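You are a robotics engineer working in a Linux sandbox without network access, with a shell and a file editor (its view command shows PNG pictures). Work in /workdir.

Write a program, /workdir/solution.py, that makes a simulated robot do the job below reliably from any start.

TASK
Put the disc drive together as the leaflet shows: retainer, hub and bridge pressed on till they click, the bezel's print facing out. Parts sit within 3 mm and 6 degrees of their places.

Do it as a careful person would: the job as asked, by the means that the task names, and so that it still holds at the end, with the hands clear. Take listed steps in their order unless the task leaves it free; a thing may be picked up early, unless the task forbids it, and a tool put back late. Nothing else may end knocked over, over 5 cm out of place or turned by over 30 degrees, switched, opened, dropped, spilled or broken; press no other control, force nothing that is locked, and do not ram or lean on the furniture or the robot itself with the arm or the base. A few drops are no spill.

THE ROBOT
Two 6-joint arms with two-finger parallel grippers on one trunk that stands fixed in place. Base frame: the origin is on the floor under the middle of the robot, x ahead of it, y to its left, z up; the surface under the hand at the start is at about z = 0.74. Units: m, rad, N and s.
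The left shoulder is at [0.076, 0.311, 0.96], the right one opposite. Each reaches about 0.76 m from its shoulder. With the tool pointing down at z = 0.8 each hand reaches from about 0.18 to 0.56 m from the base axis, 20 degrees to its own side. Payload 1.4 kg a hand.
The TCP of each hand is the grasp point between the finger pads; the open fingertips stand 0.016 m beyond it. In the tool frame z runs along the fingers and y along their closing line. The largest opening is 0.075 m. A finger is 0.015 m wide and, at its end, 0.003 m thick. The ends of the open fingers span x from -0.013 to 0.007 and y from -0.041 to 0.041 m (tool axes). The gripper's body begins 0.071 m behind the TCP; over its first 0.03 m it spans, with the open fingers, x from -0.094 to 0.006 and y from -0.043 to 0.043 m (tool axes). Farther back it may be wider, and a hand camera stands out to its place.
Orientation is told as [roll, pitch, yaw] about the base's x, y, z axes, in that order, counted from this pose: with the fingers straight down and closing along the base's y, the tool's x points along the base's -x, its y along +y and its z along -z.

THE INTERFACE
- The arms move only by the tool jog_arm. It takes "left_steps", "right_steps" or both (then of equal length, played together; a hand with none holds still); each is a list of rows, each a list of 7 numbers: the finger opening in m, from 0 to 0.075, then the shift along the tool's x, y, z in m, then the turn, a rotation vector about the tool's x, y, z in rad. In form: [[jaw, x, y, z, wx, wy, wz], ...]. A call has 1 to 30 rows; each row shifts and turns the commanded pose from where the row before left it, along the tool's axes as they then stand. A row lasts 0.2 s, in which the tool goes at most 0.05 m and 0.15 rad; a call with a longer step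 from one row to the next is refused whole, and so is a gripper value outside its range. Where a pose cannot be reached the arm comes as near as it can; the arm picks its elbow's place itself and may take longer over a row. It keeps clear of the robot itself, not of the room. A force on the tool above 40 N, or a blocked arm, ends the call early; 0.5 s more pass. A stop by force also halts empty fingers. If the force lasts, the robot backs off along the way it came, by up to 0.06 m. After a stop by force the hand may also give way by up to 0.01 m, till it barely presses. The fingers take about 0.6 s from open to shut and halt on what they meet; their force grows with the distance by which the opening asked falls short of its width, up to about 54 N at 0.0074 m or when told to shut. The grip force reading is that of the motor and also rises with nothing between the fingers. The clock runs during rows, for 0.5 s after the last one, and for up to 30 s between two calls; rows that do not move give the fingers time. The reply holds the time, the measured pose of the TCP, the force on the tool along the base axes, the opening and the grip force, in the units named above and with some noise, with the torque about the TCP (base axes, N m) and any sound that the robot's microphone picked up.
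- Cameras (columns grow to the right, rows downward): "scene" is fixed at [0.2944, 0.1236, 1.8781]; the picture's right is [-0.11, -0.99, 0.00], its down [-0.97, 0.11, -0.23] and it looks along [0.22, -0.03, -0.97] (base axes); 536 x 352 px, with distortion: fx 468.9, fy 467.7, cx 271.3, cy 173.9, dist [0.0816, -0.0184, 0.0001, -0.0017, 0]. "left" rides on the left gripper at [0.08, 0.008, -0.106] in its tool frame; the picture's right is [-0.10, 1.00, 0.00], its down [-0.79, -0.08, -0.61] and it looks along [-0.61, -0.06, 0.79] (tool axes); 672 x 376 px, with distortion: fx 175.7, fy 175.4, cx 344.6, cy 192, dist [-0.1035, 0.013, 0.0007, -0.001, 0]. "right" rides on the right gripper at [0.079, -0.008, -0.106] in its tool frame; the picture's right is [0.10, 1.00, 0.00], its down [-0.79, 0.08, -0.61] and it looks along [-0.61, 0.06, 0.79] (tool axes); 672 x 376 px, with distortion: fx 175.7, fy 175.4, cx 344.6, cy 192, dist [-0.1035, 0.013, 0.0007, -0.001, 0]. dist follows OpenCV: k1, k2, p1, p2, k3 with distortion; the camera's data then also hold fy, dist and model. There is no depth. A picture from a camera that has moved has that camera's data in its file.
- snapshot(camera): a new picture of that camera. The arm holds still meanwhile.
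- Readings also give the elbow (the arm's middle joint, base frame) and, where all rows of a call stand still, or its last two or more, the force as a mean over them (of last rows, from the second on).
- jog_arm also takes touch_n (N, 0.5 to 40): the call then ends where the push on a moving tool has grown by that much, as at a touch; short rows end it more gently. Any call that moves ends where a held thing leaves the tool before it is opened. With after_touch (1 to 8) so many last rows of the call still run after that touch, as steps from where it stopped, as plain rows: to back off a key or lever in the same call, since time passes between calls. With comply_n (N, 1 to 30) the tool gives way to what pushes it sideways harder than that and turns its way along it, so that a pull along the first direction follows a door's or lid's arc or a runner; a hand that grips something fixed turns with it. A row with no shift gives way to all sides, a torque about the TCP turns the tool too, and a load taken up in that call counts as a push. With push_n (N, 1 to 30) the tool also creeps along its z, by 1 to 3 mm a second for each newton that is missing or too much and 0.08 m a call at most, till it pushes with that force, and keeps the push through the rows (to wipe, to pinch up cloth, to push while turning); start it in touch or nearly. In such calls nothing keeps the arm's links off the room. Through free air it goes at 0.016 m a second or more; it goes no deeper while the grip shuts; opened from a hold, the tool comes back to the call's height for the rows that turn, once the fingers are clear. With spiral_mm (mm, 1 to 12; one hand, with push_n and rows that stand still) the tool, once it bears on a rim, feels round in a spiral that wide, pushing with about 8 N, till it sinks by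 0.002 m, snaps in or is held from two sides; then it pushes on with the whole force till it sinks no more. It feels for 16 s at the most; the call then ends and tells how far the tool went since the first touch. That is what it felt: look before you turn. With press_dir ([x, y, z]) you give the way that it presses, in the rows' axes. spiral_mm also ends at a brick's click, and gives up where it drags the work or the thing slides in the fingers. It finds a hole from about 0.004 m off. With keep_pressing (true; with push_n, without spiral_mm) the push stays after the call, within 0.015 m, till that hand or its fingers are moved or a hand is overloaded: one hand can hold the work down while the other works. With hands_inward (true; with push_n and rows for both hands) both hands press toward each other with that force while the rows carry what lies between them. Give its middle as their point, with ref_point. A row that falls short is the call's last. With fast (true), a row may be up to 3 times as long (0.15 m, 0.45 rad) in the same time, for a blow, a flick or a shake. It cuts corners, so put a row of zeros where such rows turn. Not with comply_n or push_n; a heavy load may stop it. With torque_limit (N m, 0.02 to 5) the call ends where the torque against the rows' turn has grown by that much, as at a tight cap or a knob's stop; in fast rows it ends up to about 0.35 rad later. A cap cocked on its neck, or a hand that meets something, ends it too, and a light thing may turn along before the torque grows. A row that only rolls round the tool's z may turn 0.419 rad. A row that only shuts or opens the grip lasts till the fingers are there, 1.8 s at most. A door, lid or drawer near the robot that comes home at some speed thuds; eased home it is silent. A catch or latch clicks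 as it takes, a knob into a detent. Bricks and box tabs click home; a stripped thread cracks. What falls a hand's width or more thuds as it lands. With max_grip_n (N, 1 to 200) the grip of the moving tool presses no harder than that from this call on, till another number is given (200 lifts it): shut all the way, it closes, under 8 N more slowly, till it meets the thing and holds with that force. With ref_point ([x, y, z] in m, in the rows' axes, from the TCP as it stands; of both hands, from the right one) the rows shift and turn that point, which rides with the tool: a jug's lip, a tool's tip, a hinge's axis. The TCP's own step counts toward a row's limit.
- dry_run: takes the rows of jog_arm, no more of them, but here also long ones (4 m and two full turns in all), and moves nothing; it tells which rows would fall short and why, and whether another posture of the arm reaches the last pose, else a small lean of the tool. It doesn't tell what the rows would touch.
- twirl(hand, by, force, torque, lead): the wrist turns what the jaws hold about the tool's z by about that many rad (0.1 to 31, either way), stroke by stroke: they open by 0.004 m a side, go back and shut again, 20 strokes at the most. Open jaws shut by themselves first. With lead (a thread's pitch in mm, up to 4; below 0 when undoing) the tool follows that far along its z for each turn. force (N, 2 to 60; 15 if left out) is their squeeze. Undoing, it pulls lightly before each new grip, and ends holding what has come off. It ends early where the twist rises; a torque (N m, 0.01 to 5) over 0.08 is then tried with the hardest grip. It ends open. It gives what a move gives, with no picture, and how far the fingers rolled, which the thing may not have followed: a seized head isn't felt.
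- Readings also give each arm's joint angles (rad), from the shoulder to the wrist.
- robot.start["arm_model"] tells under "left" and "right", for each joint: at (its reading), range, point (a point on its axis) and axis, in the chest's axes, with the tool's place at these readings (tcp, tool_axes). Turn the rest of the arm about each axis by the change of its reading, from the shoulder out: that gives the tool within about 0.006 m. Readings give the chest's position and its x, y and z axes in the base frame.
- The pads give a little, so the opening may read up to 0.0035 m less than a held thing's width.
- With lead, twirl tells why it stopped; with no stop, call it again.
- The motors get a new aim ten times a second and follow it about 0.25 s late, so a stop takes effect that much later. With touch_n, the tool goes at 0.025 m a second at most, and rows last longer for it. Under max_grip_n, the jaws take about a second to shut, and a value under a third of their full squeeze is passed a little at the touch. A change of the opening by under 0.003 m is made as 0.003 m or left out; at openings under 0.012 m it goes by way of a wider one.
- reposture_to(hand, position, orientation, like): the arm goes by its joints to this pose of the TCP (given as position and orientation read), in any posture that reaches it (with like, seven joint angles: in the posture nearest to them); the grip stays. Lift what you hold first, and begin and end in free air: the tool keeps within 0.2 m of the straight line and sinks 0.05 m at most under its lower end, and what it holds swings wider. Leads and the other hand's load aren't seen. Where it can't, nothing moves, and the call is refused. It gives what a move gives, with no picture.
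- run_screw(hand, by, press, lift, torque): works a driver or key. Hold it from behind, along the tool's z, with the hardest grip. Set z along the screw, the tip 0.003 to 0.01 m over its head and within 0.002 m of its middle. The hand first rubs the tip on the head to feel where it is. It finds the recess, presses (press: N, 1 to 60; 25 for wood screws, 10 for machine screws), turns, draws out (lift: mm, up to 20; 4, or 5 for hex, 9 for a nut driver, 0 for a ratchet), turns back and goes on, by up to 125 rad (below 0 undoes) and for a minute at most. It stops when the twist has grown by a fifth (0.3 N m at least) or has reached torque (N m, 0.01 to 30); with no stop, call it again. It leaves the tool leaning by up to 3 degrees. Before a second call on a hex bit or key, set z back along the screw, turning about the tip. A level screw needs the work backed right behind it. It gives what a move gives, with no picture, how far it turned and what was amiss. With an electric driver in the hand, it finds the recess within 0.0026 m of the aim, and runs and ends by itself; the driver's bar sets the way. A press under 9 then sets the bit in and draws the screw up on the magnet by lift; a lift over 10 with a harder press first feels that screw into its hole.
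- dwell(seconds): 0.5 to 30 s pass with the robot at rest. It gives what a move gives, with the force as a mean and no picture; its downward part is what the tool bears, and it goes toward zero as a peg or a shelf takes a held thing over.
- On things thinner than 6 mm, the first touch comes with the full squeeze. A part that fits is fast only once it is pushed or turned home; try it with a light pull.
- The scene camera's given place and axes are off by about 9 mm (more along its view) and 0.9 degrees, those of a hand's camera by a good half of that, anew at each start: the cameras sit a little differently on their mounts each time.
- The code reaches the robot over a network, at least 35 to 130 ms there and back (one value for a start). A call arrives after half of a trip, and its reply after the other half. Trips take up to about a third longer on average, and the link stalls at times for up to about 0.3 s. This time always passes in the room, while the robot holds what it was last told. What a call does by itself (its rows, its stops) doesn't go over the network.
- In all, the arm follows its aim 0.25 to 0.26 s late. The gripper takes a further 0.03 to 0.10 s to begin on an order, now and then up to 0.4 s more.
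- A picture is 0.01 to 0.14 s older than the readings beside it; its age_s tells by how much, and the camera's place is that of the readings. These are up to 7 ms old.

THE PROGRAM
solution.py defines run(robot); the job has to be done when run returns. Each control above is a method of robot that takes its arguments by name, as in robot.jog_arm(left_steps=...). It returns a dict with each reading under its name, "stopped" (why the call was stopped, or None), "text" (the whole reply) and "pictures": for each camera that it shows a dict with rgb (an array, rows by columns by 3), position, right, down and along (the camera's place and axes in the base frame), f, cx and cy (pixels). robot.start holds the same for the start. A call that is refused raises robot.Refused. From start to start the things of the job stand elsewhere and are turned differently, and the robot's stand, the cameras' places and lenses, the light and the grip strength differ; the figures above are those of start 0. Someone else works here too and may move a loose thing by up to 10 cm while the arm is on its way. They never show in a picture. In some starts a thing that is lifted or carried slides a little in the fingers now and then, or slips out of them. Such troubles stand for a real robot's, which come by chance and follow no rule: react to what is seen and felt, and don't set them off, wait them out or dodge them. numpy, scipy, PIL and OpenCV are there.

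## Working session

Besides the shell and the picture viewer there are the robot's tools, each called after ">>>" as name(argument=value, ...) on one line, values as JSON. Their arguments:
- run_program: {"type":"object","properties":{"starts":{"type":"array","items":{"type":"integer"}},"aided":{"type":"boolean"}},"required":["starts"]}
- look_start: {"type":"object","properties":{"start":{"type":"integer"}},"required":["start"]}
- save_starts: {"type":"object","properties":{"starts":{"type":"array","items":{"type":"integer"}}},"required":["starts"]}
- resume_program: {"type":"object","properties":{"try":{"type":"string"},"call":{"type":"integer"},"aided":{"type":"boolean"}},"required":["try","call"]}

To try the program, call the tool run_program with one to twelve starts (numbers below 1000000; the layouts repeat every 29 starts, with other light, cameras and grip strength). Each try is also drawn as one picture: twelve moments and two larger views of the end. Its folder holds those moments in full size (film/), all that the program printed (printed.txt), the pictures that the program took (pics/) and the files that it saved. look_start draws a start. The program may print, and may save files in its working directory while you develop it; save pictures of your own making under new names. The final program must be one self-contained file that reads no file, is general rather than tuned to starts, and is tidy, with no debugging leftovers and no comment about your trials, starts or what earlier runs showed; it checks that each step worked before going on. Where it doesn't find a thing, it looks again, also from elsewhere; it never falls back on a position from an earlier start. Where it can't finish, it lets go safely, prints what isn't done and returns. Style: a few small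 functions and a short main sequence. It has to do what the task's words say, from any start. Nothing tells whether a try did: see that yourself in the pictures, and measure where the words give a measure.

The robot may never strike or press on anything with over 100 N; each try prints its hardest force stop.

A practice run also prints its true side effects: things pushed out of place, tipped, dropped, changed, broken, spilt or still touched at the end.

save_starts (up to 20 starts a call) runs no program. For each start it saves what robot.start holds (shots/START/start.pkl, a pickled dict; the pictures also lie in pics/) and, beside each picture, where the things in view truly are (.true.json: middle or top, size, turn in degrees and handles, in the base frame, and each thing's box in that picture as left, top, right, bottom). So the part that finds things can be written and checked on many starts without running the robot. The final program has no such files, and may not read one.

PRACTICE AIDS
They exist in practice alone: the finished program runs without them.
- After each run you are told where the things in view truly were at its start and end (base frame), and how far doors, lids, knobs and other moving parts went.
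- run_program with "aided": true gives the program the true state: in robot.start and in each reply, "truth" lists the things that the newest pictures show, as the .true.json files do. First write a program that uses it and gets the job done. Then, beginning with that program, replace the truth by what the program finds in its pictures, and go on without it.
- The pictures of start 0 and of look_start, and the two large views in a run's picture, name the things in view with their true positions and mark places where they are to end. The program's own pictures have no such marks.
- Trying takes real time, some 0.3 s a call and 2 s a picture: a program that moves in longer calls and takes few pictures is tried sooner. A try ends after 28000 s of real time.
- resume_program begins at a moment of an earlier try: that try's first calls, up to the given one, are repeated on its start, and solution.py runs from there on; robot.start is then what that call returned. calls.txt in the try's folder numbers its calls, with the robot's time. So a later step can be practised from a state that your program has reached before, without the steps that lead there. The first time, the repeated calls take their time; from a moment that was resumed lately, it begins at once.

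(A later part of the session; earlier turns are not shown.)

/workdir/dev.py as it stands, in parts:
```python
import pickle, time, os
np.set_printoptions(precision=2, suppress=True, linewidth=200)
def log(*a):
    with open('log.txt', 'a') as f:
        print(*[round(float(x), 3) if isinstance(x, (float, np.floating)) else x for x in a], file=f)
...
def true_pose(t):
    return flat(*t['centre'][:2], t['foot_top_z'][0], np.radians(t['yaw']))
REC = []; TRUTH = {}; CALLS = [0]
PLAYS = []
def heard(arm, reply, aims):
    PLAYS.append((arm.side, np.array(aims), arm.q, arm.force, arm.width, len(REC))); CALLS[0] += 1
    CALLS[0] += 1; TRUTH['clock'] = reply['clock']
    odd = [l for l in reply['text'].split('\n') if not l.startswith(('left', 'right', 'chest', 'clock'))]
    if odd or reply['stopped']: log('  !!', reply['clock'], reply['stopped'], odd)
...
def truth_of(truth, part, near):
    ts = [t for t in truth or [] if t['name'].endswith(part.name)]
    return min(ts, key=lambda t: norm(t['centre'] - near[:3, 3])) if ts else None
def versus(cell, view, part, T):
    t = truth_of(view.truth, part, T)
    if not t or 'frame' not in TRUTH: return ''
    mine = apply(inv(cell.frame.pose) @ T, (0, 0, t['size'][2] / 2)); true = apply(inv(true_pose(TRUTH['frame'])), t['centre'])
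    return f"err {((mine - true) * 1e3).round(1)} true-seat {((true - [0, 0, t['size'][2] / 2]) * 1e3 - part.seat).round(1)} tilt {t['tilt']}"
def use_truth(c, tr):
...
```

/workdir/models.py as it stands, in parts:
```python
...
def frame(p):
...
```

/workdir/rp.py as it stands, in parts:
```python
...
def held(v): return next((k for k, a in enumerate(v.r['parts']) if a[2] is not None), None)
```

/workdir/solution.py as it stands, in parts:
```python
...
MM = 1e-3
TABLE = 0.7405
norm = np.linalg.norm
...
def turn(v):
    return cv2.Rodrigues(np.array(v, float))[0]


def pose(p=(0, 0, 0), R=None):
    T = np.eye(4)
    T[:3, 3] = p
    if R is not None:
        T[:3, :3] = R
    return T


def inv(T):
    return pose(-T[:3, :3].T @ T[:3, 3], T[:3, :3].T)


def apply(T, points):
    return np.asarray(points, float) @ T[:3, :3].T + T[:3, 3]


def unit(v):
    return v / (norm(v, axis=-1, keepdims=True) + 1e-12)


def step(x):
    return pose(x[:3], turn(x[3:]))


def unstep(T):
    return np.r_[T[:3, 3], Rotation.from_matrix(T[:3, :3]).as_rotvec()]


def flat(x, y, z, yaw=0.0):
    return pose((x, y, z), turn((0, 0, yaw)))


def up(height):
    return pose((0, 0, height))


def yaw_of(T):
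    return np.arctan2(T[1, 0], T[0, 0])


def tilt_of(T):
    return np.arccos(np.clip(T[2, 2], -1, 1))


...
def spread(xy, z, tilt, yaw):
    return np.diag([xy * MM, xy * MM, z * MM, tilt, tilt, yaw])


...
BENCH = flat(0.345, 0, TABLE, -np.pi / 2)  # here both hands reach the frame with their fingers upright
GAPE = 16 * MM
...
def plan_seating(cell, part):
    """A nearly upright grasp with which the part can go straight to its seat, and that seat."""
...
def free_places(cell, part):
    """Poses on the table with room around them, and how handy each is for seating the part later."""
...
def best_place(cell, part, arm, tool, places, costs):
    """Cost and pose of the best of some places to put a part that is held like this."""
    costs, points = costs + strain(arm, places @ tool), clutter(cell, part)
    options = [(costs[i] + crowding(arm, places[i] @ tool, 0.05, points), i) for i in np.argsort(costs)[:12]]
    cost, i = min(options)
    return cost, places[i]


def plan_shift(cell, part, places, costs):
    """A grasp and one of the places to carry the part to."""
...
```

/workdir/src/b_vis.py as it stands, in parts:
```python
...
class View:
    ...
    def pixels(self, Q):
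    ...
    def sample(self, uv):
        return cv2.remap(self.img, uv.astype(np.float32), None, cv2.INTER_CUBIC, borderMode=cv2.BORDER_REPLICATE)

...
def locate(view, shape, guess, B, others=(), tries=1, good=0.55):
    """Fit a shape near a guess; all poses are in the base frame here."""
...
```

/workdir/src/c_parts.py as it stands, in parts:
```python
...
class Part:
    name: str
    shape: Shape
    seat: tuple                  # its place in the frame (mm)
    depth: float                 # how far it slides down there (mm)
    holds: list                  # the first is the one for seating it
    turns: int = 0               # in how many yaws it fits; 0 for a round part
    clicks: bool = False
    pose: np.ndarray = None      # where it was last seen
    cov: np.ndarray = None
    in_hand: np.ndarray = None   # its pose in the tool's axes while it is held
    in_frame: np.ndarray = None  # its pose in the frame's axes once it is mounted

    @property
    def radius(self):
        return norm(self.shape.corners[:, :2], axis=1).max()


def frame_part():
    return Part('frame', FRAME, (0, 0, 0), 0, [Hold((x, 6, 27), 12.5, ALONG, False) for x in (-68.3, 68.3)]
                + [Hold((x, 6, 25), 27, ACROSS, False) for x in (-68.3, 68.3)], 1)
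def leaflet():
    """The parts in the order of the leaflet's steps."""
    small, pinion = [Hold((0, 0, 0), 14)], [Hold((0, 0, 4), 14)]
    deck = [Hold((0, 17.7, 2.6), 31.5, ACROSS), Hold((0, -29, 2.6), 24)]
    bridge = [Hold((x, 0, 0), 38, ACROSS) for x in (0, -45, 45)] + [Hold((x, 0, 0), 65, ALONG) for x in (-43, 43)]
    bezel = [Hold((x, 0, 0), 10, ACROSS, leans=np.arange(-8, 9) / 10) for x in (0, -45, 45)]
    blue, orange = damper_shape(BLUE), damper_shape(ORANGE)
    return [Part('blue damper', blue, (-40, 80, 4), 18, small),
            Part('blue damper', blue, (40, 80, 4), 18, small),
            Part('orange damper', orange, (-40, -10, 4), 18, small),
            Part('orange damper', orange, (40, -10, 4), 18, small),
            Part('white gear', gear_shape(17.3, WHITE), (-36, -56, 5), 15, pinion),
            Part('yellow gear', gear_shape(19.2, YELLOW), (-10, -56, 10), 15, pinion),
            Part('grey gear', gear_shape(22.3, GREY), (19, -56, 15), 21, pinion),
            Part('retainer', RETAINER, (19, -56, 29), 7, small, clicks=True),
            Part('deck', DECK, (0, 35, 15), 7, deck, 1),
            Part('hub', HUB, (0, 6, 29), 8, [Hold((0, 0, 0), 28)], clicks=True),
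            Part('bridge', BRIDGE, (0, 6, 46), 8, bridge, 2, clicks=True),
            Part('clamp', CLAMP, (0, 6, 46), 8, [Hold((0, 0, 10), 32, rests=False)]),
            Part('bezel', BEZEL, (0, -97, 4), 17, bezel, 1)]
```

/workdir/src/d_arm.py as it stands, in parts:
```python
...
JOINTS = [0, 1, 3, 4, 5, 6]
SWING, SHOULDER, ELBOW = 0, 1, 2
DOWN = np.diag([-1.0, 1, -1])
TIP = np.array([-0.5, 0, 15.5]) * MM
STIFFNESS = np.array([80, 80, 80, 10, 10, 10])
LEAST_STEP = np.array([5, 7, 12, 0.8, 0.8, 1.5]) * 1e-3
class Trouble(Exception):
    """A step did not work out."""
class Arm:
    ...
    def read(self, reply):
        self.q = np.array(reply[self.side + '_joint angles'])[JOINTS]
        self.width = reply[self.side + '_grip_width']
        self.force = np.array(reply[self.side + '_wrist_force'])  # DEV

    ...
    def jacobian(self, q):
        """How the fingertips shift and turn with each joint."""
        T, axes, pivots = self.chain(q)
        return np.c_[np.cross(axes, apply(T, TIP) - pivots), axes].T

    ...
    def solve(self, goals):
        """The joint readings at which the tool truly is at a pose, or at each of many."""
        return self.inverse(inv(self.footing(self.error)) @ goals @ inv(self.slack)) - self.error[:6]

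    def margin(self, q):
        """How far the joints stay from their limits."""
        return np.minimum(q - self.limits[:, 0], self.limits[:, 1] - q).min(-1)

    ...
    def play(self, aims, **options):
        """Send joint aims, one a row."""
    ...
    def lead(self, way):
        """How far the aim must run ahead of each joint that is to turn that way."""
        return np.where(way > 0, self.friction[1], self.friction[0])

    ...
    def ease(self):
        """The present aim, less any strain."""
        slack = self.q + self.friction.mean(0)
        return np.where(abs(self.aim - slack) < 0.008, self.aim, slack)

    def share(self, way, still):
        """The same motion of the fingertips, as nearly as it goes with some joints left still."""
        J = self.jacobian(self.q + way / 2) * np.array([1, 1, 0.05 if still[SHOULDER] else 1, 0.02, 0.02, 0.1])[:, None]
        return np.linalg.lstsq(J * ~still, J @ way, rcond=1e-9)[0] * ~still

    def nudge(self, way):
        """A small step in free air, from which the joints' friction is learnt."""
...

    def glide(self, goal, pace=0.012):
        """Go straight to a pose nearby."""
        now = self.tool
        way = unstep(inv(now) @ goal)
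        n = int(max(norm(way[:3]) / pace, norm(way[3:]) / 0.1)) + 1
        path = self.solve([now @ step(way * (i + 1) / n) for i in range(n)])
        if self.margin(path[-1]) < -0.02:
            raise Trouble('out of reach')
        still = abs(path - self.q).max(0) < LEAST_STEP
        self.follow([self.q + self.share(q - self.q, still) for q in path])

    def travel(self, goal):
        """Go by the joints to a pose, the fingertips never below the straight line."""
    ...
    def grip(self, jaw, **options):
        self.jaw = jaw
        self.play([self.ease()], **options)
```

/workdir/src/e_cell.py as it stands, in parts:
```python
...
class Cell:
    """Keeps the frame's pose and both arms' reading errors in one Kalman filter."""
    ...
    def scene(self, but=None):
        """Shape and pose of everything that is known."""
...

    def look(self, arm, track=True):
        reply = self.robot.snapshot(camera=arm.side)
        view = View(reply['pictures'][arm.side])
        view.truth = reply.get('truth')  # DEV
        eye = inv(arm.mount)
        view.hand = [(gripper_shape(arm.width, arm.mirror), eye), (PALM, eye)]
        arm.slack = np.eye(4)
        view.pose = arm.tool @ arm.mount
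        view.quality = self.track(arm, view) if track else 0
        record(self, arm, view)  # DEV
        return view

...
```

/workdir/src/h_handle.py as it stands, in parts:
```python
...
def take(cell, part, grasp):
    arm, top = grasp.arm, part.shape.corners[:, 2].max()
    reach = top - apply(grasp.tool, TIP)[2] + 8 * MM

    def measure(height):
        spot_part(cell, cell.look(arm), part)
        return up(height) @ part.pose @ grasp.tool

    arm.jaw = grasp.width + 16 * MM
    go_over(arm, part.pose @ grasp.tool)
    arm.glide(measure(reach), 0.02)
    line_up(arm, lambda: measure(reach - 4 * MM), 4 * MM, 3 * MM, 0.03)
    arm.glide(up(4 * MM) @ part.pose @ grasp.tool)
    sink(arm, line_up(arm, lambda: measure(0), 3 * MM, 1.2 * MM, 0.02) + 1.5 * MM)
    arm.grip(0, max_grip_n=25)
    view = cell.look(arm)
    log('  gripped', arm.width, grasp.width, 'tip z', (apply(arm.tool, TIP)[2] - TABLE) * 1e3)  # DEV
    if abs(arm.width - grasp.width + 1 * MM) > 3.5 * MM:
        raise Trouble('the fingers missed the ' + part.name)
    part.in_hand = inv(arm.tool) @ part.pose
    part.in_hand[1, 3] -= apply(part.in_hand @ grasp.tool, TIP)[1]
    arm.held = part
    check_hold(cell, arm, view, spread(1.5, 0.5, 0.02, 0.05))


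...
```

```bash
cd /workdir && cat > src/h_move.py <<'E'
# ---------------------------------------------------------------- careful moves

SAFE = TABLE + 0.08


def raised(arm, tool, height):
    """A pose above the tool's with the fingertips at that height, drawn back and leant as far as the reach needs."""
    tip = apply(tool, TIP)
    out = unit((tip - arm.pivots[0]) * [1, 1, 0])
    top = np.r_[tip[:2], height]
    ways = sorted(itertools.product(np.arange(0, 0.2, 0.005), np.arange(0, 0.5, 0.05)), key=lambda w: w[0] + 0.3 * w[1])
    for back, lean in ways:
        T = pose(top - back * out, turn(lean * np.cross(out, (0, 0, 1)))) @ pose(-tip) @ tool
        if arm.margin(arm.solve(T)) > 0.02:
            return T
    raise Trouble('out of reach')


def rise(arm, height=SAFE):
    now = apply(arm.tool, TIP)[2]
    if now < height - 0.01:
        arm.glide(raised(arm, arm.tool, min(now + 0.028, height)), raised(arm, arm.tool, height))


def go_over(cell, arm, tool, height=SAFE):
    for other in cell.arms:
        if other is not arm:
            park(other)
    rise(arm, height)
    arm.travel(raised(arm, tool, height))


def park(arm):
    aside = flat(0.26, 0.42 * arm.mirror, 0.92, 0.3 * arm.mirror) @ pose(R=DOWN)
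    if norm(arm.tool[:3, 3] - aside[:3, 3]) > 0.05:
        rise(arm, TABLE + 0.13)
        arm.travel(aside)


def line_up(arm, measure, tolerance, span=0.0):
    """Bring the tool to where a turn of the shoulder alone lowers it onto the measured goal; returns how far."""
    for attempt in range(16):
        way = arm.solve(measure()) - arm.q
        J = arm.jacobian(arm.q)
        way = arm.share(way, (abs(way) < 2 * LEAST_STEP) & [True, False, True, False, False, False])
        height, gap = -J[2, SHOULDER] * way[SHOULDER], -J[2] @ way
        way[SHOULDER] = 0
        off = J @ way
        level = 1.5 * MM < height < 8 * MM
        log('  line_up', attempt, 'height', height * 1e3, 'off', off * 1e3)  # DEV
        if level and norm(off[:2]) + span * abs(off[5]) < tolerance * (1 + attempt / 8):
            return height
        if gap < 0.5 * MM:
            way, height, level = 0 * way, gap, False
        way[SHOULDER] = 0 if level else (5 * MM - height) / J[2, SHOULDER]
        arm.nudge(way)
    raise Trouble('the hand does not settle')


def sink(arm, depth):
    """Lower the tool by the shoulder alone, the wrist ready to give way; returns how far it fell short."""
    start, way = arm.q, np.zeros(6)
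    lever = -arm.jacobian(start)[2, SHOULDER]
    way[SHOULDER] = depth / lever
    aim = arm.ease()
    aim[SHOULDER] = (start + way + arm.lead(way))[SHOULDER]
    aim[WRIST] += 0.4 * arm.friction[0, WRIST]
    arm.play([aim - way * t for t in (0.75, 0.5, 0.25, 0, 0)])
    short = depth - lever * (arm.q - start)[SHOULDER]
    log('  sink', depth * 1e3, 'short', short * 1e3, (arm.q - start) * 1e3)  # DEV
    return short


def touch_down(arm, height):
    """Sink until something bears the hand."""
    for depth in (height + 7 * MM, 8 * MM, 8 * MM):
        if sink(arm, depth) > 5 * MM:
            return
    raise Trouble('the hand met nothing')


def press(arm, force):
    """Push straight down with about that force."""
    way = -force * arm.jacobian(arm.q)[2] / STIFFNESS
    way[SHOULDER:WRIST] += arm.lead(way)[SHOULDER:WRIST]
    start = arm.q
    arm.play([start + way * t for t in (0.2, 0.4, 0.6, 0.8, 1, 1, 1)])
    log('  press', force, arm.force, arm.jacobian(arm.q) @ (arm.q - start) * 1e3, arm.clicks)  # DEV
    arm.play([(arm.aim + arm.ease()) / 2, arm.ease()])
E
cat > src/i_handle.py <<'E'
# ---------------------------------------------------------------- taking, seating and putting down

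def tip_height(arm):
    """The height of the fingertips' lowest corner."""
    half = arm.width / 2 + 1.5 * MM
    return apply(arm.tool, list(itertools.product((-6.9 * MM, 5.3 * MM), (-half, half), TIP[2:])))[:, 2].min()


def squared(in_hand, grasp):
    """What the closing pads make of a part's pose in the hand."""
    closing = in_hand[:3, :3] @ unit(grasp.tool[:3, 1] * [1, 1, 0])
    axis = np.cross(closing, (0, 1, 0))
    middle = apply(in_hand, np.add(grasp.hold.point, (0, 0, 14 if grasp.lean else 5)) * MM)
    return pose(middle * [1, 0, 1], turn(unit(axis) * np.arcsin(norm(axis)))) @ pose(-middle) @ in_hand


def reach_for(cell, part, grasp):
    """Bring the open fingers around a part."""
    arm, hold = grasp.arm, grasp.hold
    top = part.shape.corners[:, 2].max() - hold.point[2] * MM
    goal = lambda height=0: up(height) @ part.pose @ grasp.tool

    def measure(height=0):
        spot_part(cell, cell.look(arm, track=False), part)
        return goal(height)

    arm.jaw = grasp.opening
    go_over(cell, arm, goal(), max(SAFE, TABLE + hold.point[2] * MM + top + 0.05))
    part.cov = part.spread(6, 2, 0.01, 0.05) ** 2
    arm.glide(measure(top + 8 * MM), pace=0.02)
    line_up(arm, lambda: measure(top + 3 * MM), 3 * MM, 0.03)
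    arm.glide(goal(5 * MM))
    for attempt in range(4):
        height = line_up(arm, measure, 1.2 * MM, 0.02)
        if hold.rests:
            touch_down(arm, height)
            miss = tip_height(arm) - apply(part.pose, np.array(hold.point) * MM)[2]
            log('  touched', miss * 1e3, np.sqrt(np.diag(part.cov)) * 1e3)  # DEV
            if abs(miss) > 7 * MM:
                break
            gain = part.cov[:, 2] / (part.cov[2, 2] + (0.1 * MM) ** 2)
            part.pose, part.cov = part.pose @ step(gain * miss), part.cov - np.outer(gain, part.cov[2])
        else:
            sink(arm, height)
        off = apply(inv(arm.tool) @ measure(), TIP) - TIP
        log('  around', off * 1e3)  # DEV
        if np.hypot(off[0], off[2]) < 2.5 * MM and abs(off[1]) < 3.5 * MM:
            return
    raise Trouble('the fingers did not get around the ' + part.name)


def take(cell, part, grasp):
    arm = grasp.arm
    reach_for(cell, part, grasp)
    part.gripped = part.in_hand = squared(inv(arm.tool) @ part.pose, grasp)
    arm.grip(0, max_grip_n=45 if part.turns or part.clicks else 25)
    log('  gripped', arm.width * 1e3, grasp.hold.width, 'at', part.in_hand[:3, 3] * 1e3)  # DEV
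    if not -4 < arm.width / MM - grasp.hold.width < 3 + 15 * abs(grasp.lean):
        raise Trouble('the fingers missed the ' + part.name)
    arm.held, arm.held_width = part, arm.width
    check_hold(cell, arm, cell.look(arm, track=False))


def check_hold(cell, arm, view):
    """Measure where the part sits between the fingers."""
    part = arm.held
    if arm.width < 4 * MM:
        raise Trouble(f'the {part.name} slipped out')
    B = part.spread(2, 0.3, 0.02, 0.02) if part.turns else part.spread(1.5, 0.01, 1e-4, 0)
    T, quality, _ = locate(view, part.shape, arm.tool @ part.gripped, B, cell.scene(but=part), tries=2)
    T1 = T  # DEV
    T = on_hole(view, T, part.hole)
    log('  hold', quality, unstep(inv(arm.tool @ part.gripped) @ T) * 1e3, 'hole', (inv(arm.tool) @ T - inv(arm.tool) @ T1)[:2, 3] * 1e3, versus(cell, view, part, T))  # DEV
    part.in_hand = inv(arm.tool) @ T


def seat_part(cell, arm, seat):
    """Thread the held part onto its seat. Where it lands on top instead, that tells its distance from the camera."""
    part = arm.held
    entry = lambda height=0: cell.frame.pose @ seat @ up(part.depth * MM + height) @ inv(part.in_hand)
    sunk = lambda: (entry() - arm.tool)[2, 3]

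    def measure():
        view = cell.look(arm)
        if not view.quality:
            raise Trouble('the frame is out of sight')
        check_hold(cell, arm, view)
        return entry()

    go_over(cell, arm, entry(), max(SAFE, apply(entry(0.03), TIP)[2]))
    measure()
    arm.glide(entry(7 * MM))
    for attempt in range(10):
        aside = pose(np.r_[cell.rng.normal(0, 0.7 * MM, 2), 0] * (attempt > 2))
        height = line_up(arm, lambda: aside @ measure(), (0.6 if part.turns else 0.4) * MM, part.radius * (part.turns > 0))
        if sink(arm, height + 7 * MM) > 3 * MM:
            sink(arm, 8 * MM)
        cell.jostle()
        measure()
        log(' SUNK', attempt, sunk() * 1e3, unstep(inv(cell.frame.pose @ seat) @ arm.tool @ part.in_hand) * 1e3)  # DEV
        if sunk() > 3 * MM:
            break
        ray = (part.in_hand - arm.mount)[:3, 3]
        part.gripped = part.in_hand = pose(ray * sunk() / (arm.tool[2, :3] @ ray)) @ part.in_hand
    else:
        raise Trouble(f'the {part.name} does not go on')
    clicks = arm.clicks
    if part.depth * MM - sunk() > 3 * MM:
        arm.glide(entry(-part.depth * MM), pace=0.005)
    for force in (10, 16, 24) if part.clicks else (3,):
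        if arm.clicks == clicks:
            press(arm, force)
    cell.jostle()
    measure()
    log(' HOME', arm.clicks - clicks, sunk() * 1e3 - part.depth)  # DEV
    if abs(sunk() - part.depth * MM) > 4 * MM:
        raise Trouble(f'the {part.name} does not go home')
    part.in_frame = seat


def let_go(cell, arm, by):
    cell.scene()
    arm.held = None
    arm.grip(min(arm.width + by, 0.075))
    rise(arm, max(SAFE, apply(arm.tool, TIP)[2] + 0.04))


def put_down(cell, arm, place):
    tool = place @ inv(arm.held.in_hand)
    go_over(cell, arm, tool, max(SAFE, apply(tool, TIP)[2] + 0.06))
    check_hold(cell, arm, cell.look(arm, track=False))
    arm.glide(up(6 * MM) @ tool)
    touch_down(arm, (arm.tool - tool)[2, 3])
    let_go(cell, arm, GAPE)
E
rm src/h_handle.py
cat > src/k_job.py <<'E'
# ---------------------------------------------------------------- the job

def recover(cell):
    """Put down what is still held, and get both hands open and up."""
    for arm in cell.arms:
        part = arm.held
        if part and arm.width > 4 * MM:
            try:
                put_down(cell, arm, best_place(cell, part, arm, inv(part.in_hand), *free_places(cell, part))[1])
            except Trouble:
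                log(traceback.format_exc())  # DEV
                pass
        if arm.held or apply(arm.tool, TIP)[2] < SAFE - 0.01:
            let_go(cell, arm, GAPE * (arm.jaw == 0))


def persist(cell, action, part):
    """Try an action until it reports that it is done, each time a little differently."""
    cell.whim = 0.0
    for attempt in range(4):
        try:
            log('STEP', action.__name__, part.name, attempt)  # DEV
            find(cell, part)
            if action(cell, part, attempt):
                return
        except Trouble as trouble:
            log('TROUBLE', trouble, [f.name for f in traceback.extract_tb(trouble.__traceback__)])  # DEV
            cell.whim += 0.5
            recover(cell)
    print('FAILED', part.name)


def shift(cell, part, places, costs):
    grasp, place = plan_shift(cell, part, places, costs)
    take(cell, part, grasp)
    put_down(cell, grasp.arm, place)


def on_bench(part):
    return (abs(apply(inv(BENCH) @ part.pose, part.shape.points)[:, :2]) < [0.095, 0.127]).all(1).any()


def clear_away(cell, part, attempt):
    if not on_bench(part):
        return True
    shift(cell, part, *free_places(cell, part))


def fetch_frame(cell, frame, attempt):
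    off = unstep(inv(BENCH) @ frame.pose)
    if norm(off[:2]) < 0.015 and abs(off[5]) < 0.1:
        return True
    try:
        shift(cell, frame, np.array([BENCH]), np.zeros(1))
    finally:
        cell.frame_moved()


def install(cell, part, attempt):
    cost, grasp, seat = plan_seating(cell, part)
    if cost > 2 + attempt:
        return shift(cell, part, *free_places(cell, part))
    log('PART', part.name, cost, grasp.arm.side, np.pi - tilt_of(grasp.tool))  # DEV
    take(cell, part, grasp)
    seat_part(cell, grasp.arm, seat)
    let_go(cell, grasp.arm, 10 * MM)
    view = cell.look(grasp.arm)
    log('DONE', part.name, versus(cell, view, part, part.pose))  # DEV
    return True


def assemble(cell):
    survey(cell)
    for part in cell.parts:
        persist(cell, clear_away, part)
    persist(cell, fetch_frame, cell.frame)
    for part in cell.parts:
        persist(cell, install, part)
E
cat > exp/e6.py <<'E'
def from_truth(cell,part,t):
    G=cell.frame.pose@inv(true_pose(TRUTH['frame']))@true_pose(t) if part is not cell.frame else true_pose(t)
    return flat(*G[:2,3],TABLE,yaw_of(G) if part.turns or part.pose is None else yaw_of(part.pose))
def spot_part(cell, view, part):
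    t=truth_of(view.truth,part,part.pose)
    if t and part.cov[0,0]>(5*MM)**2 and part is not cell.frame:
        G=from_truth(cell,part,t);d=norm((G-part.pose)[:2,3])
        if d>.008:
            log('  TRUTH used',d*1e3,t);part.pose=G
            if d>.03:raise Trouble('moved')
    B=np.linalg.cholesky(part.cov+part.spread(.6,.3,.002,.003)**2)
    T,q,cov=locate(view,part.shape,part.pose,B,cell.scene(but=part),tries=3)
    log('  spot',part.name,q,unstep(inv(part.pose)@T)*1e3,'z',(T[2,3]-TABLE)*1e3,t and t['tilt']);part.pose=T;part.cov=np.linalg.inv(.25*np.linalg.inv(cov)+.75*np.linalg.inv(B@B.T))
def find(cell,part):pass
def survey(c):
    seen=[]
    for a in c.arms:park(a)
    for a in c.arms:
        for p,yaw in (((.42,.25*a.mirror,.9),0),((.3,.1*a.mirror,.9),-.5),((.38,.05*a.mirror,.83),-.5)):
            go_over(c,a,flat(*p,yaw*a.mirror)@pose(R=DOWN),p[2]);seen+=c.look(a).truth
    seen+=c.robot.snapshot(camera='scene')['truth']
    for p in c.parts:
        if p.pose is None:
            p.pose=from_truth(c,p,next(t for t in seen if t['name'].endswith(p.name) and all(o.pose is None or norm(o.pose[:2,3]-t['centre'][:2])>.02 for o in c.parts)))
def run(robot):
    c=Cell(robot,robot.start);use_truth(c,robot.start['truth'])
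    try:assemble(c)
    finally:pickle.dump(REC,open('rec.pkl','wb'));pickle.dump(PLAYS,open('plays.pkl','wb'))
E
python3 - <<'E'
def sub(f,*pairs):
    s=open(f).read()
    for a,b in pairs:
        assert a in s,(f,a);s=s.replace(a,b)
    open(f,'w').write(s)
sub('src/d_arm.py',("SWING, SHOULDER, ELBOW = 0, 1, 2","SHOULDER, ELBOW, WRIST = 1, 2, 3"),
('''    def glide(self, goal, pace=0.012):
        """Go straight to a pose nearby."""
        now = self.tool
        way = unstep(inv(now) @ goal)
        n = int(max(norm(way[:3]) / pace, norm(way[3:]) / 0.1)) + 1
        path = self.solve([now @ step(way * (i + 1) / n) for i in range(n)])
''','''    def glide(self, *goals, pace=0.012):
        """Go along straight lines through poses nearby."""
        poses = [self.tool]
        for goal in goals:
            way = unstep(inv(poses[-1]) @ goal)
            n = int(max(norm(way[:3]) / pace, norm(way[3:]) / 0.1)) + 1
            poses += [poses[-1] @ step(way * (i + 1) / n) for i in range(n)]
        path = self.solve(poses[1:])
'''))
sub('src/c_parts.py',("    clicks: bool = False\n","    clicks: bool = False\n    hole: float = 0              # the height of the dark hole in its top (mm)\n"),
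("    in_hand:","    gripped: np.ndarray = None   # its pose in the tool's axes as it was felt\n    in_hand:"),
("18, small)","18, small, hole=10.7)"),("pinion),","pinion, hole=14),"),
("axis=1).max()\n","axis=1).max()\n\n    def spread(self, xy, z, tilt, yaw):\n        return spread(xy, z, tilt, yaw if self.turns else 1e-4)\n"))
sub('src/e_cell.py',("    def look(",'''    def jostle(self):
        """The frame may have been pushed a little."""
        self.cov[24:, 24:] += spread(1.5, 0.05, 0.0005, 0.012) ** 2

    def frame_moved(self):
        self.frame.pose = flat(*self.frame.pose[:2, 3], TABLE, yaw_of(self.frame.pose))
        self.cov[24:] = self.cov[:, 24:] = 0
        self.cov[24:, 24:] = spread(6, 0.5, 0.005, 0.04) ** 2

    def look('''))
open('src/b_vis.py','a').write('''

def on_hole(view, T, height):
    """Shift a pose sideways so that the hole in the part's top lies on the dark spot in the picture."""
    if not height:
        return T
    y, x = np.mgrid[-30:31, -30:31] / 5
    seen = view.sample(view.pixels(apply(inv(view.pose) @ T, np.dstack([x, y, 0 * x + height]) * MM))).sum(2)
    r = np.hypot(x, y)[10:-10, 10:-10]
    spot, ring = np.clip(2.4 - r, 0, 1), (r > 2.4) & (r < 4)
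    darkness = cv2.matchTemplate(seen, np.float32(spot / spot.sum() - ring / ring.sum()), cv2.TM_CCORR)
    at = np.array(cv2.minMaxLoc(darkness)[2]) / 5 - 2
    return T @ pose((*at * MM, 0)) if norm(at) < 1.9 else T
''')
sub('dev.py',("import pickle, time, os","import pickle, time, os, traceback"),("    CALLS[0] += 1; TRUTH['clock']","    CALLS[0] += 1; TRUTH['clock']"))
E
cat > ed.py <<'E'
def sub(f,*pairs):
    s=open(f).read()
    for a,b in pairs:
        assert a in s,(f,a);s=s.replace(a,b)
    open(f,'w').write(s)
def between(f,a,b,new):
    s=open(f).read();i=s.index(a);j=s.index(b,i) if b else len(s);open(f,'w').write(s[:i]+new+s[j:])
E
./build.sh exp/e6.py; python3 -m pyflakes solution.py 2>&1 | head
```

```text
python3.13: No module named pyflakes
```

>>> run_program(starts=[28,8,4,13], aided=true)

```text
start 28: the program ran to its end; ended at 986 s after 1397 calls; force stops 1, the hardest at 40 N; side effects: none; picture: runs/014_start28/film.png
truly, at the start (base frame, m): drive frame middle [0.562, -0.021, 0.768], turned -95.0 degrees; orange damper middle [0.591, 0.294, 0.747], turned 84.0 degrees; orange damper middle [0.323, 0.178, 0.745], turned 15.0 degrees; blue damper middle [0.39, 0.117, 0.745], turned 179.0 degrees; blue damper middle [0.52, 0.226, 0.747], turned 59.0 degrees; white gear middle [0.482, 0.123, 0.748], turned -96.0 degrees; yellow gear middle [0.291, -0.162, 0.747], turned 178.0 degrees; grey gear middle [0.296, 0.005, 0.747], turned 116.0 degrees; laser deck middle [0.632, 0.145, 0.752], turned 100.0 degrees; white disc clamp middle [0.353, -0.141, 0.748], turned 137.0 degrees; front bezel middle [0.525, -0.157, 0.755], turned 175.0 degrees; red gear retainer middle [0.528, 0.142, 0.747], turned 88.0 degrees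; black spindle hub middle [0.53, 0.274, 0.748], turned -80.0 degrees; clamp bridge middle [0.482, -0.26, 0.745], turned -27.0 degrees; white caddy middle [0.36, 0.445, 0.756], turned -90.0 degrees; red lens brush middle [0.515, 0.605, 0.79], turned 90.0 degrees
truly, at the end (base frame, m): drive frame middle [0.339, 0.002, 0.768], turned -91.0 degrees; orange damper middle [0.328, -0.039, 0.75], turned 101.0 degrees; white gear middle [0.283, 0.038, 0.752], turned -91.0 degrees; yellow gear middle [0.283, 0.012, 0.757], turned -138.0 degrees; grey gear middle [0.282, -0.017, 0.762], turned 118.0 degrees; laser deck middle [0.373, 0.001, 0.767], turned -91.0 degrees; white disc clamp middle [0.344, 0.001, 0.797], turned 164.0 degrees; front bezel middle [0.351, -0.285, 0.755], turned -177.0 degrees; red gear retainer middle [0.282, -0.017, 0.775], turned -61.0 degrees; black spindle hub middle [0.344, 0.002, 0.778], turned -105.0 degrees; clamp bridge middle [0.344, 0.001, 0.792], turned 89.0 degrees; small red valve middle [0.454, -0.381, 0.784], turned -82.0 degrees; small red valve middle [0.518, -0.381, 0.784], turned -102.0 degrees; white cartridge fuse middle [0.454, -0.445, 0.757], turned 90.0 degrees; blue can capacitor middle [0.518, -0.445, 0.79], turned -72.0 degrees; white caddy middle [0.36, 0.445, 0.756], turned -90.0 degrees
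FAILED bezel

start 8: the program ran to its end; ended at 1237 s after 1687 calls; force stops 0; side effects: amp out1 tipped; amp out2 tipped; amp out1 was pushed out of place; amp out2 was pushed out of place; picture: runs/014_start8/film.png
truly, at the start (base frame, m): drive frame middle [0.57, 0.031, 0.768], turned -101.0 degrees; orange damper middle [0.576, 0.2, 0.747], turned 158.0 degrees; orange damper middle [0.388, 0.108, 0.745], turned 19.0 degrees; blue damper middle [0.491, 0.209, 0.747], turned 45.0 degrees; blue damper middle [0.505, 0.25, 0.747], turned 41.0 degrees; white gear middle [0.549, -0.218, 0.748], turned -11.0 degrees; yellow gear middle [0.325, 0.072, 0.747], turned 55.0 degrees; grey gear middle [0.401, 0.208, 0.748], turned 17.0 degrees; laser deck middle [0.268, 0.236, 0.751], turned -39.0 degrees; white disc clamp middle [0.488, -0.171, 0.75], turned 101.0 degrees; front bezel middle [0.662, -0.188, 0.755], turned -93.0 degrees; red gear retainer middle [0.739, -0.235, 0.745], turned 77.0 degrees; black spindle hub middle [0.378, -0.032, 0.746], turned -61.0 degrees; clamp bridge middle [0.374, -0.13, 0.745], turned 15.0 degrees; small red valve middle [0.454, -0.331, 0.784], turned -82.0 degrees; blue can capacitor middle [0.518, -0.395, 0.79], turned -72.0 degrees
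truly, at the end (base frame, m): drive frame middle [0.339, 0.001, 0.768], turned -90.0 degrees; blue damper middle [0.419, -0.039, 0.751], turned 165.0 degrees; white gear middle [0.283, 0.037, 0.752], turned 48.0 degrees; yellow gear middle [0.283, 0.011, 0.757], turned 27.0 degrees; grey gear middle [0.283, -0.019, 0.762], turned -27.0 degrees; laser deck middle [0.373, 0.001, 0.767], turned -90.0 degrees; white disc clamp middle [0.344, 0.0, 0.797], turned -180.0 degrees; front bezel middle [0.651, -0.186, 0.746], turned -95.0 degrees; red gear retainer middle [0.411, 0.211, 0.747], turned 98.0 degrees; black spindle hub middle [0.344, 0.001, 0.778], turned -106.0 degrees; clamp bridge middle [0.345, 0.001, 0.792], turned 90.0 degrees; big brown valve middle [0.66, -0.278, 0.767], turned 108.0 degrees; blue can capacitor middle [0.582, -0.331, 0.79], turned -84.0 degrees; big brown valve middle [0.619, -0.369, 0.779], turned -66.0 degrees; small red valve middle [0.518, -0.331, 0.784], turned -102.0 degrees; tall black valve middle [0.647, -0.396, 0.795], turned -107.0 degrees
FAILED retainer
FAILED bezel

start 4: the program ran to its end; ended at 1777 s after 2297 calls; force stops 1, the hardest at 40 N; side effects: amp out2 tipped; amp can1 tipped; amp can2 tipped; amp pre1 tipped; amp can1 was pushed out of place; amp can2 was pushed out of place; picture: runs/014_start4/film.png
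truly, at the start (base frame, m): drive frame middle [0.549, 0.13, 0.768], turned -90.0 degrees; orange damper middle [0.62, 0.417, 0.747], turned 39.0 degrees; orange damper middle [0.379, 0.077, 0.745], turned -31.0 degrees; blue damper middle [0.394, 0.402, 0.746], turned 1.0 degrees; blue damper middle [0.687, 0.242, 0.747], turned 154.0 degrees; white gear middle [0.478, -0.11, 0.748], turned -178.0 degrees; yellow gear middle [0.452, -0.043, 0.748], turned 67.0 degrees; grey gear middle [0.362, 0.25, 0.747], turned 7.0 degrees; laser deck middle [0.589, 0.294, 0.752], turned -69.0 degrees; white disc clamp middle [0.343, 0.134, 0.748], turned 167.0 degrees; front bezel middle [0.656, -0.167, 0.755], turned 171.0 degrees; red gear retainer middle [0.433, 0.282, 0.747], turned 138.0 degrees; black spindle hub middle [0.559, 0.402, 0.748], turned 171.0 degrees; clamp bridge middle [0.634, -0.052, 0.745], turned -111.0 degrees; small red valve middle [0.454, -0.231, 0.784], turned -82.0 degrees; blue can capacitor middle [0.518, -0.295, 0.79], turned -72.0 degrees
truly, at the end (base frame, m): drive frame middle [0.338, -0.006, 0.768], turned -88.0 degrees; orange damper middle [0.329, -0.046, 0.75], turned 39.0 degrees; orange damper middle [0.327, 0.034, 0.75], turned -88.0 degrees; blue damper middle [0.417, 0.036, 0.751], turned -2.0 degrees; blue damper middle [0.419, -0.043, 0.751], turned 55.0 degrees; white gear middle [0.281, 0.028, 0.752], turned -97.0 degrees; yellow gear middle [0.282, 0.003, 0.757], turned -162.0 degrees; grey gear middle [0.282, -0.027, 0.762], turned -40.0 degrees; laser deck middle [0.304, -0.169, 0.751], turned -166.0 degrees; white disc clamp middle [0.289, 0.2, 0.748], turned 160.0 degrees; front bezel middle [0.465, -0.113,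 0.746], turned -165.0 degrees; red gear retainer middle [0.282, -0.026, 0.775], turned 136.0 degrees; black spindle hub middle [0.431, 0.201, 0.748], turned -109.0 degrees; clamp bridge middle [0.394, -0.389, 0.745], turned -73.0 degrees; small red valve middle [0.454, -0.231, 0.784], turned -82.0 degrees; small red valve middle [0.486, -0.248, 0.775], turned -61.0 degrees
FAILED deck
FAILED hub
FAILED bridge
FAILED clamp
FAILED bezel

start 13: the program crashed; ended at 3 s after 1 calls; force stops 0; side effects: none; picture: runs/014_start13/film.png
truly, at the start (base frame, m): drive frame middle [0.575, -0.081, 0.768], turned -89.0 degrees; orange damper middle [0.373, -0.018, 0.745], turned -9.0 degrees; orange damper middle [0.272, 0.171, 0.745], turned 136.0 degrees; blue damper middle [0.443, 0.227, 0.747], turned -91.0 degrees; blue damper middle [0.438, 0.121, 0.747], turned -155.0 degrees; white gear middle [0.624, -0.346, 0.748], turned -37.0 degrees; yellow gear middle [0.336, -0.217, 0.747], turned -47.0 degrees; grey gear middle [0.542, -0.25, 0.748], turned -165.0 degrees; laser deck middle [0.597, 0.144, 0.752], turned 62.0 degrees; white disc clamp middle [0.448, -0.244, 0.75], turned -92.0 degrees; front bezel middle [0.683, -0.286, 0.755], turned -96.0 degrees; red gear retainer middle [0.523, 0.036, 0.747], turned -68.0 degrees; black spindle hub middle [0.42, -0.168, 0.748], turned 25.0 degrees; clamp bridge middle [0.312, -0.082, 0.744], turned -11.0 degrees; small red valve middle [0.454, -0.431, 0.784], turned -82.0 degrees; blue can capacitor middle [0.518, -0.495, 0.79], turned -72.0 degrees
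truly, at the end (base frame, m): drive frame middle [0.575, -0.081, 0.768], turned -89.0 degrees; orange damper middle [0.373, -0.018, 0.745], turned -9.0 degrees; orange damper middle [0.272, 0.171, 0.745], turned 136.0 degrees; blue damper middle [0.443, 0.227, 0.747], turned -91.0 degrees; blue damper middle [0.438, 0.121, 0.747], turned -155.0 degrees; white gear middle [0.624, -0.346, 0.748], turned -37.0 degrees; yellow gear middle [0.336, -0.217, 0.747], turned -47.0 degrees; grey gear middle [0.542, -0.25, 0.748], turned -165.0 degrees; laser deck middle [0.597, 0.144, 0.752], turned 62.0 degrees; white disc clamp middle [0.448, -0.244, 0.75], turned -92.0 degrees; front bezel middle [0.683, -0.286, 0.755], turned -96.0 degrees; red gear retainer middle [0.523, 0.036, 0.747], turned -68.0 degrees; black spindle hub middle [0.42, -0.168, 0.748], turned 25.0 degrees; clamp bridge middle [0.312, -0.082, 0.744], turned -11.0 degrees; small red valve middle [0.454, -0.431, 0.784], turned -82.0 degrees; blue can capacitor middle [0.518, -0.495, 0.79], turned -72.0 degrees
Traceback (most recent call last):
  File "solution.py", line 1234, in run
    try:assemble(c)
        ~~~~~~~~^^^
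  File "solution.py", line 1148, in assemble
    survey(cell)
    ~~~~~~^^^^^^
  File "solution.py", line 1224, in survey
    for a in c.arms:park(a)
                    ~~~~^^^
  File "solution.py", line 885, in park
    arm.travel(aside)
    ~~~~~~~~~~^^^^^^^
  File "solution.py", line 604, in travel
    self.follow(path)
    ~~~~~~~~~~~^^^^^^
  File "solution.py", line 554, in follow
    self.play(np.where(abs(ways).max(0) > 1e-6, aims, self.ease()))
    ~~~~~~~~~^^^^^^^^^^^^^^^^^^^^^^^^^^^^^^^^^^^^^^^^^^^^^^^^^^^^^^
  File "solution.py", line 535, in play
    if not self.allows(part):
           ~~~~~~~~~~~^^^^^^
  File "solution.py", line 525, in allows
    return 'fall short' not in self.robot.dry_run(**self.rows(aims))['text']
                               ~~~~~~~~~~~~~~~~~~^^^^^^^^^^^^^^^^^^^
Refused: 0.0751 is not a number from 0 to 0.075
```

```bash
cd /workdir && ls && wc -l src/*.py exp/e6.py dev.py rp.py plot.py && ls runs | tail -20
```

```text
an.py
ba.py
build.sh
cam.py
dev.py
ed.py
err.pkl
exp
gp.pkl
kin.py
layouts.pkl
lib.py
log.txt
models.py
old
pics
plan_test.py
plot.py
rp.py
runs
shots
solution.py
src
start0
v
views.pkl
vis.py
   80 src/a_geo.py
  189 src/b_vis.py
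   90 src/c_models.py
   61 src/c_parts.py
  180 src/d_arm.py
   84 src/e_cell.py
   22 src/f_table.py
  126 src/g_plan.py
   89 src/h_move.py
  134 src/i_handle.py
   78 src/k_job.py
   28 exp/e6.py
   52 dev.py
   22 rp.py
   22 plot.py
 1257 total
005_start11
005_start5
006_start5
007_start15
007_start19
008_start15
009_start15
010_start15
010_start18
010_start21
010_start26
011_start15
011_start26
012_start15
012_start26
013_start26
014_start13
014_start28
014_start4
014_start8
```

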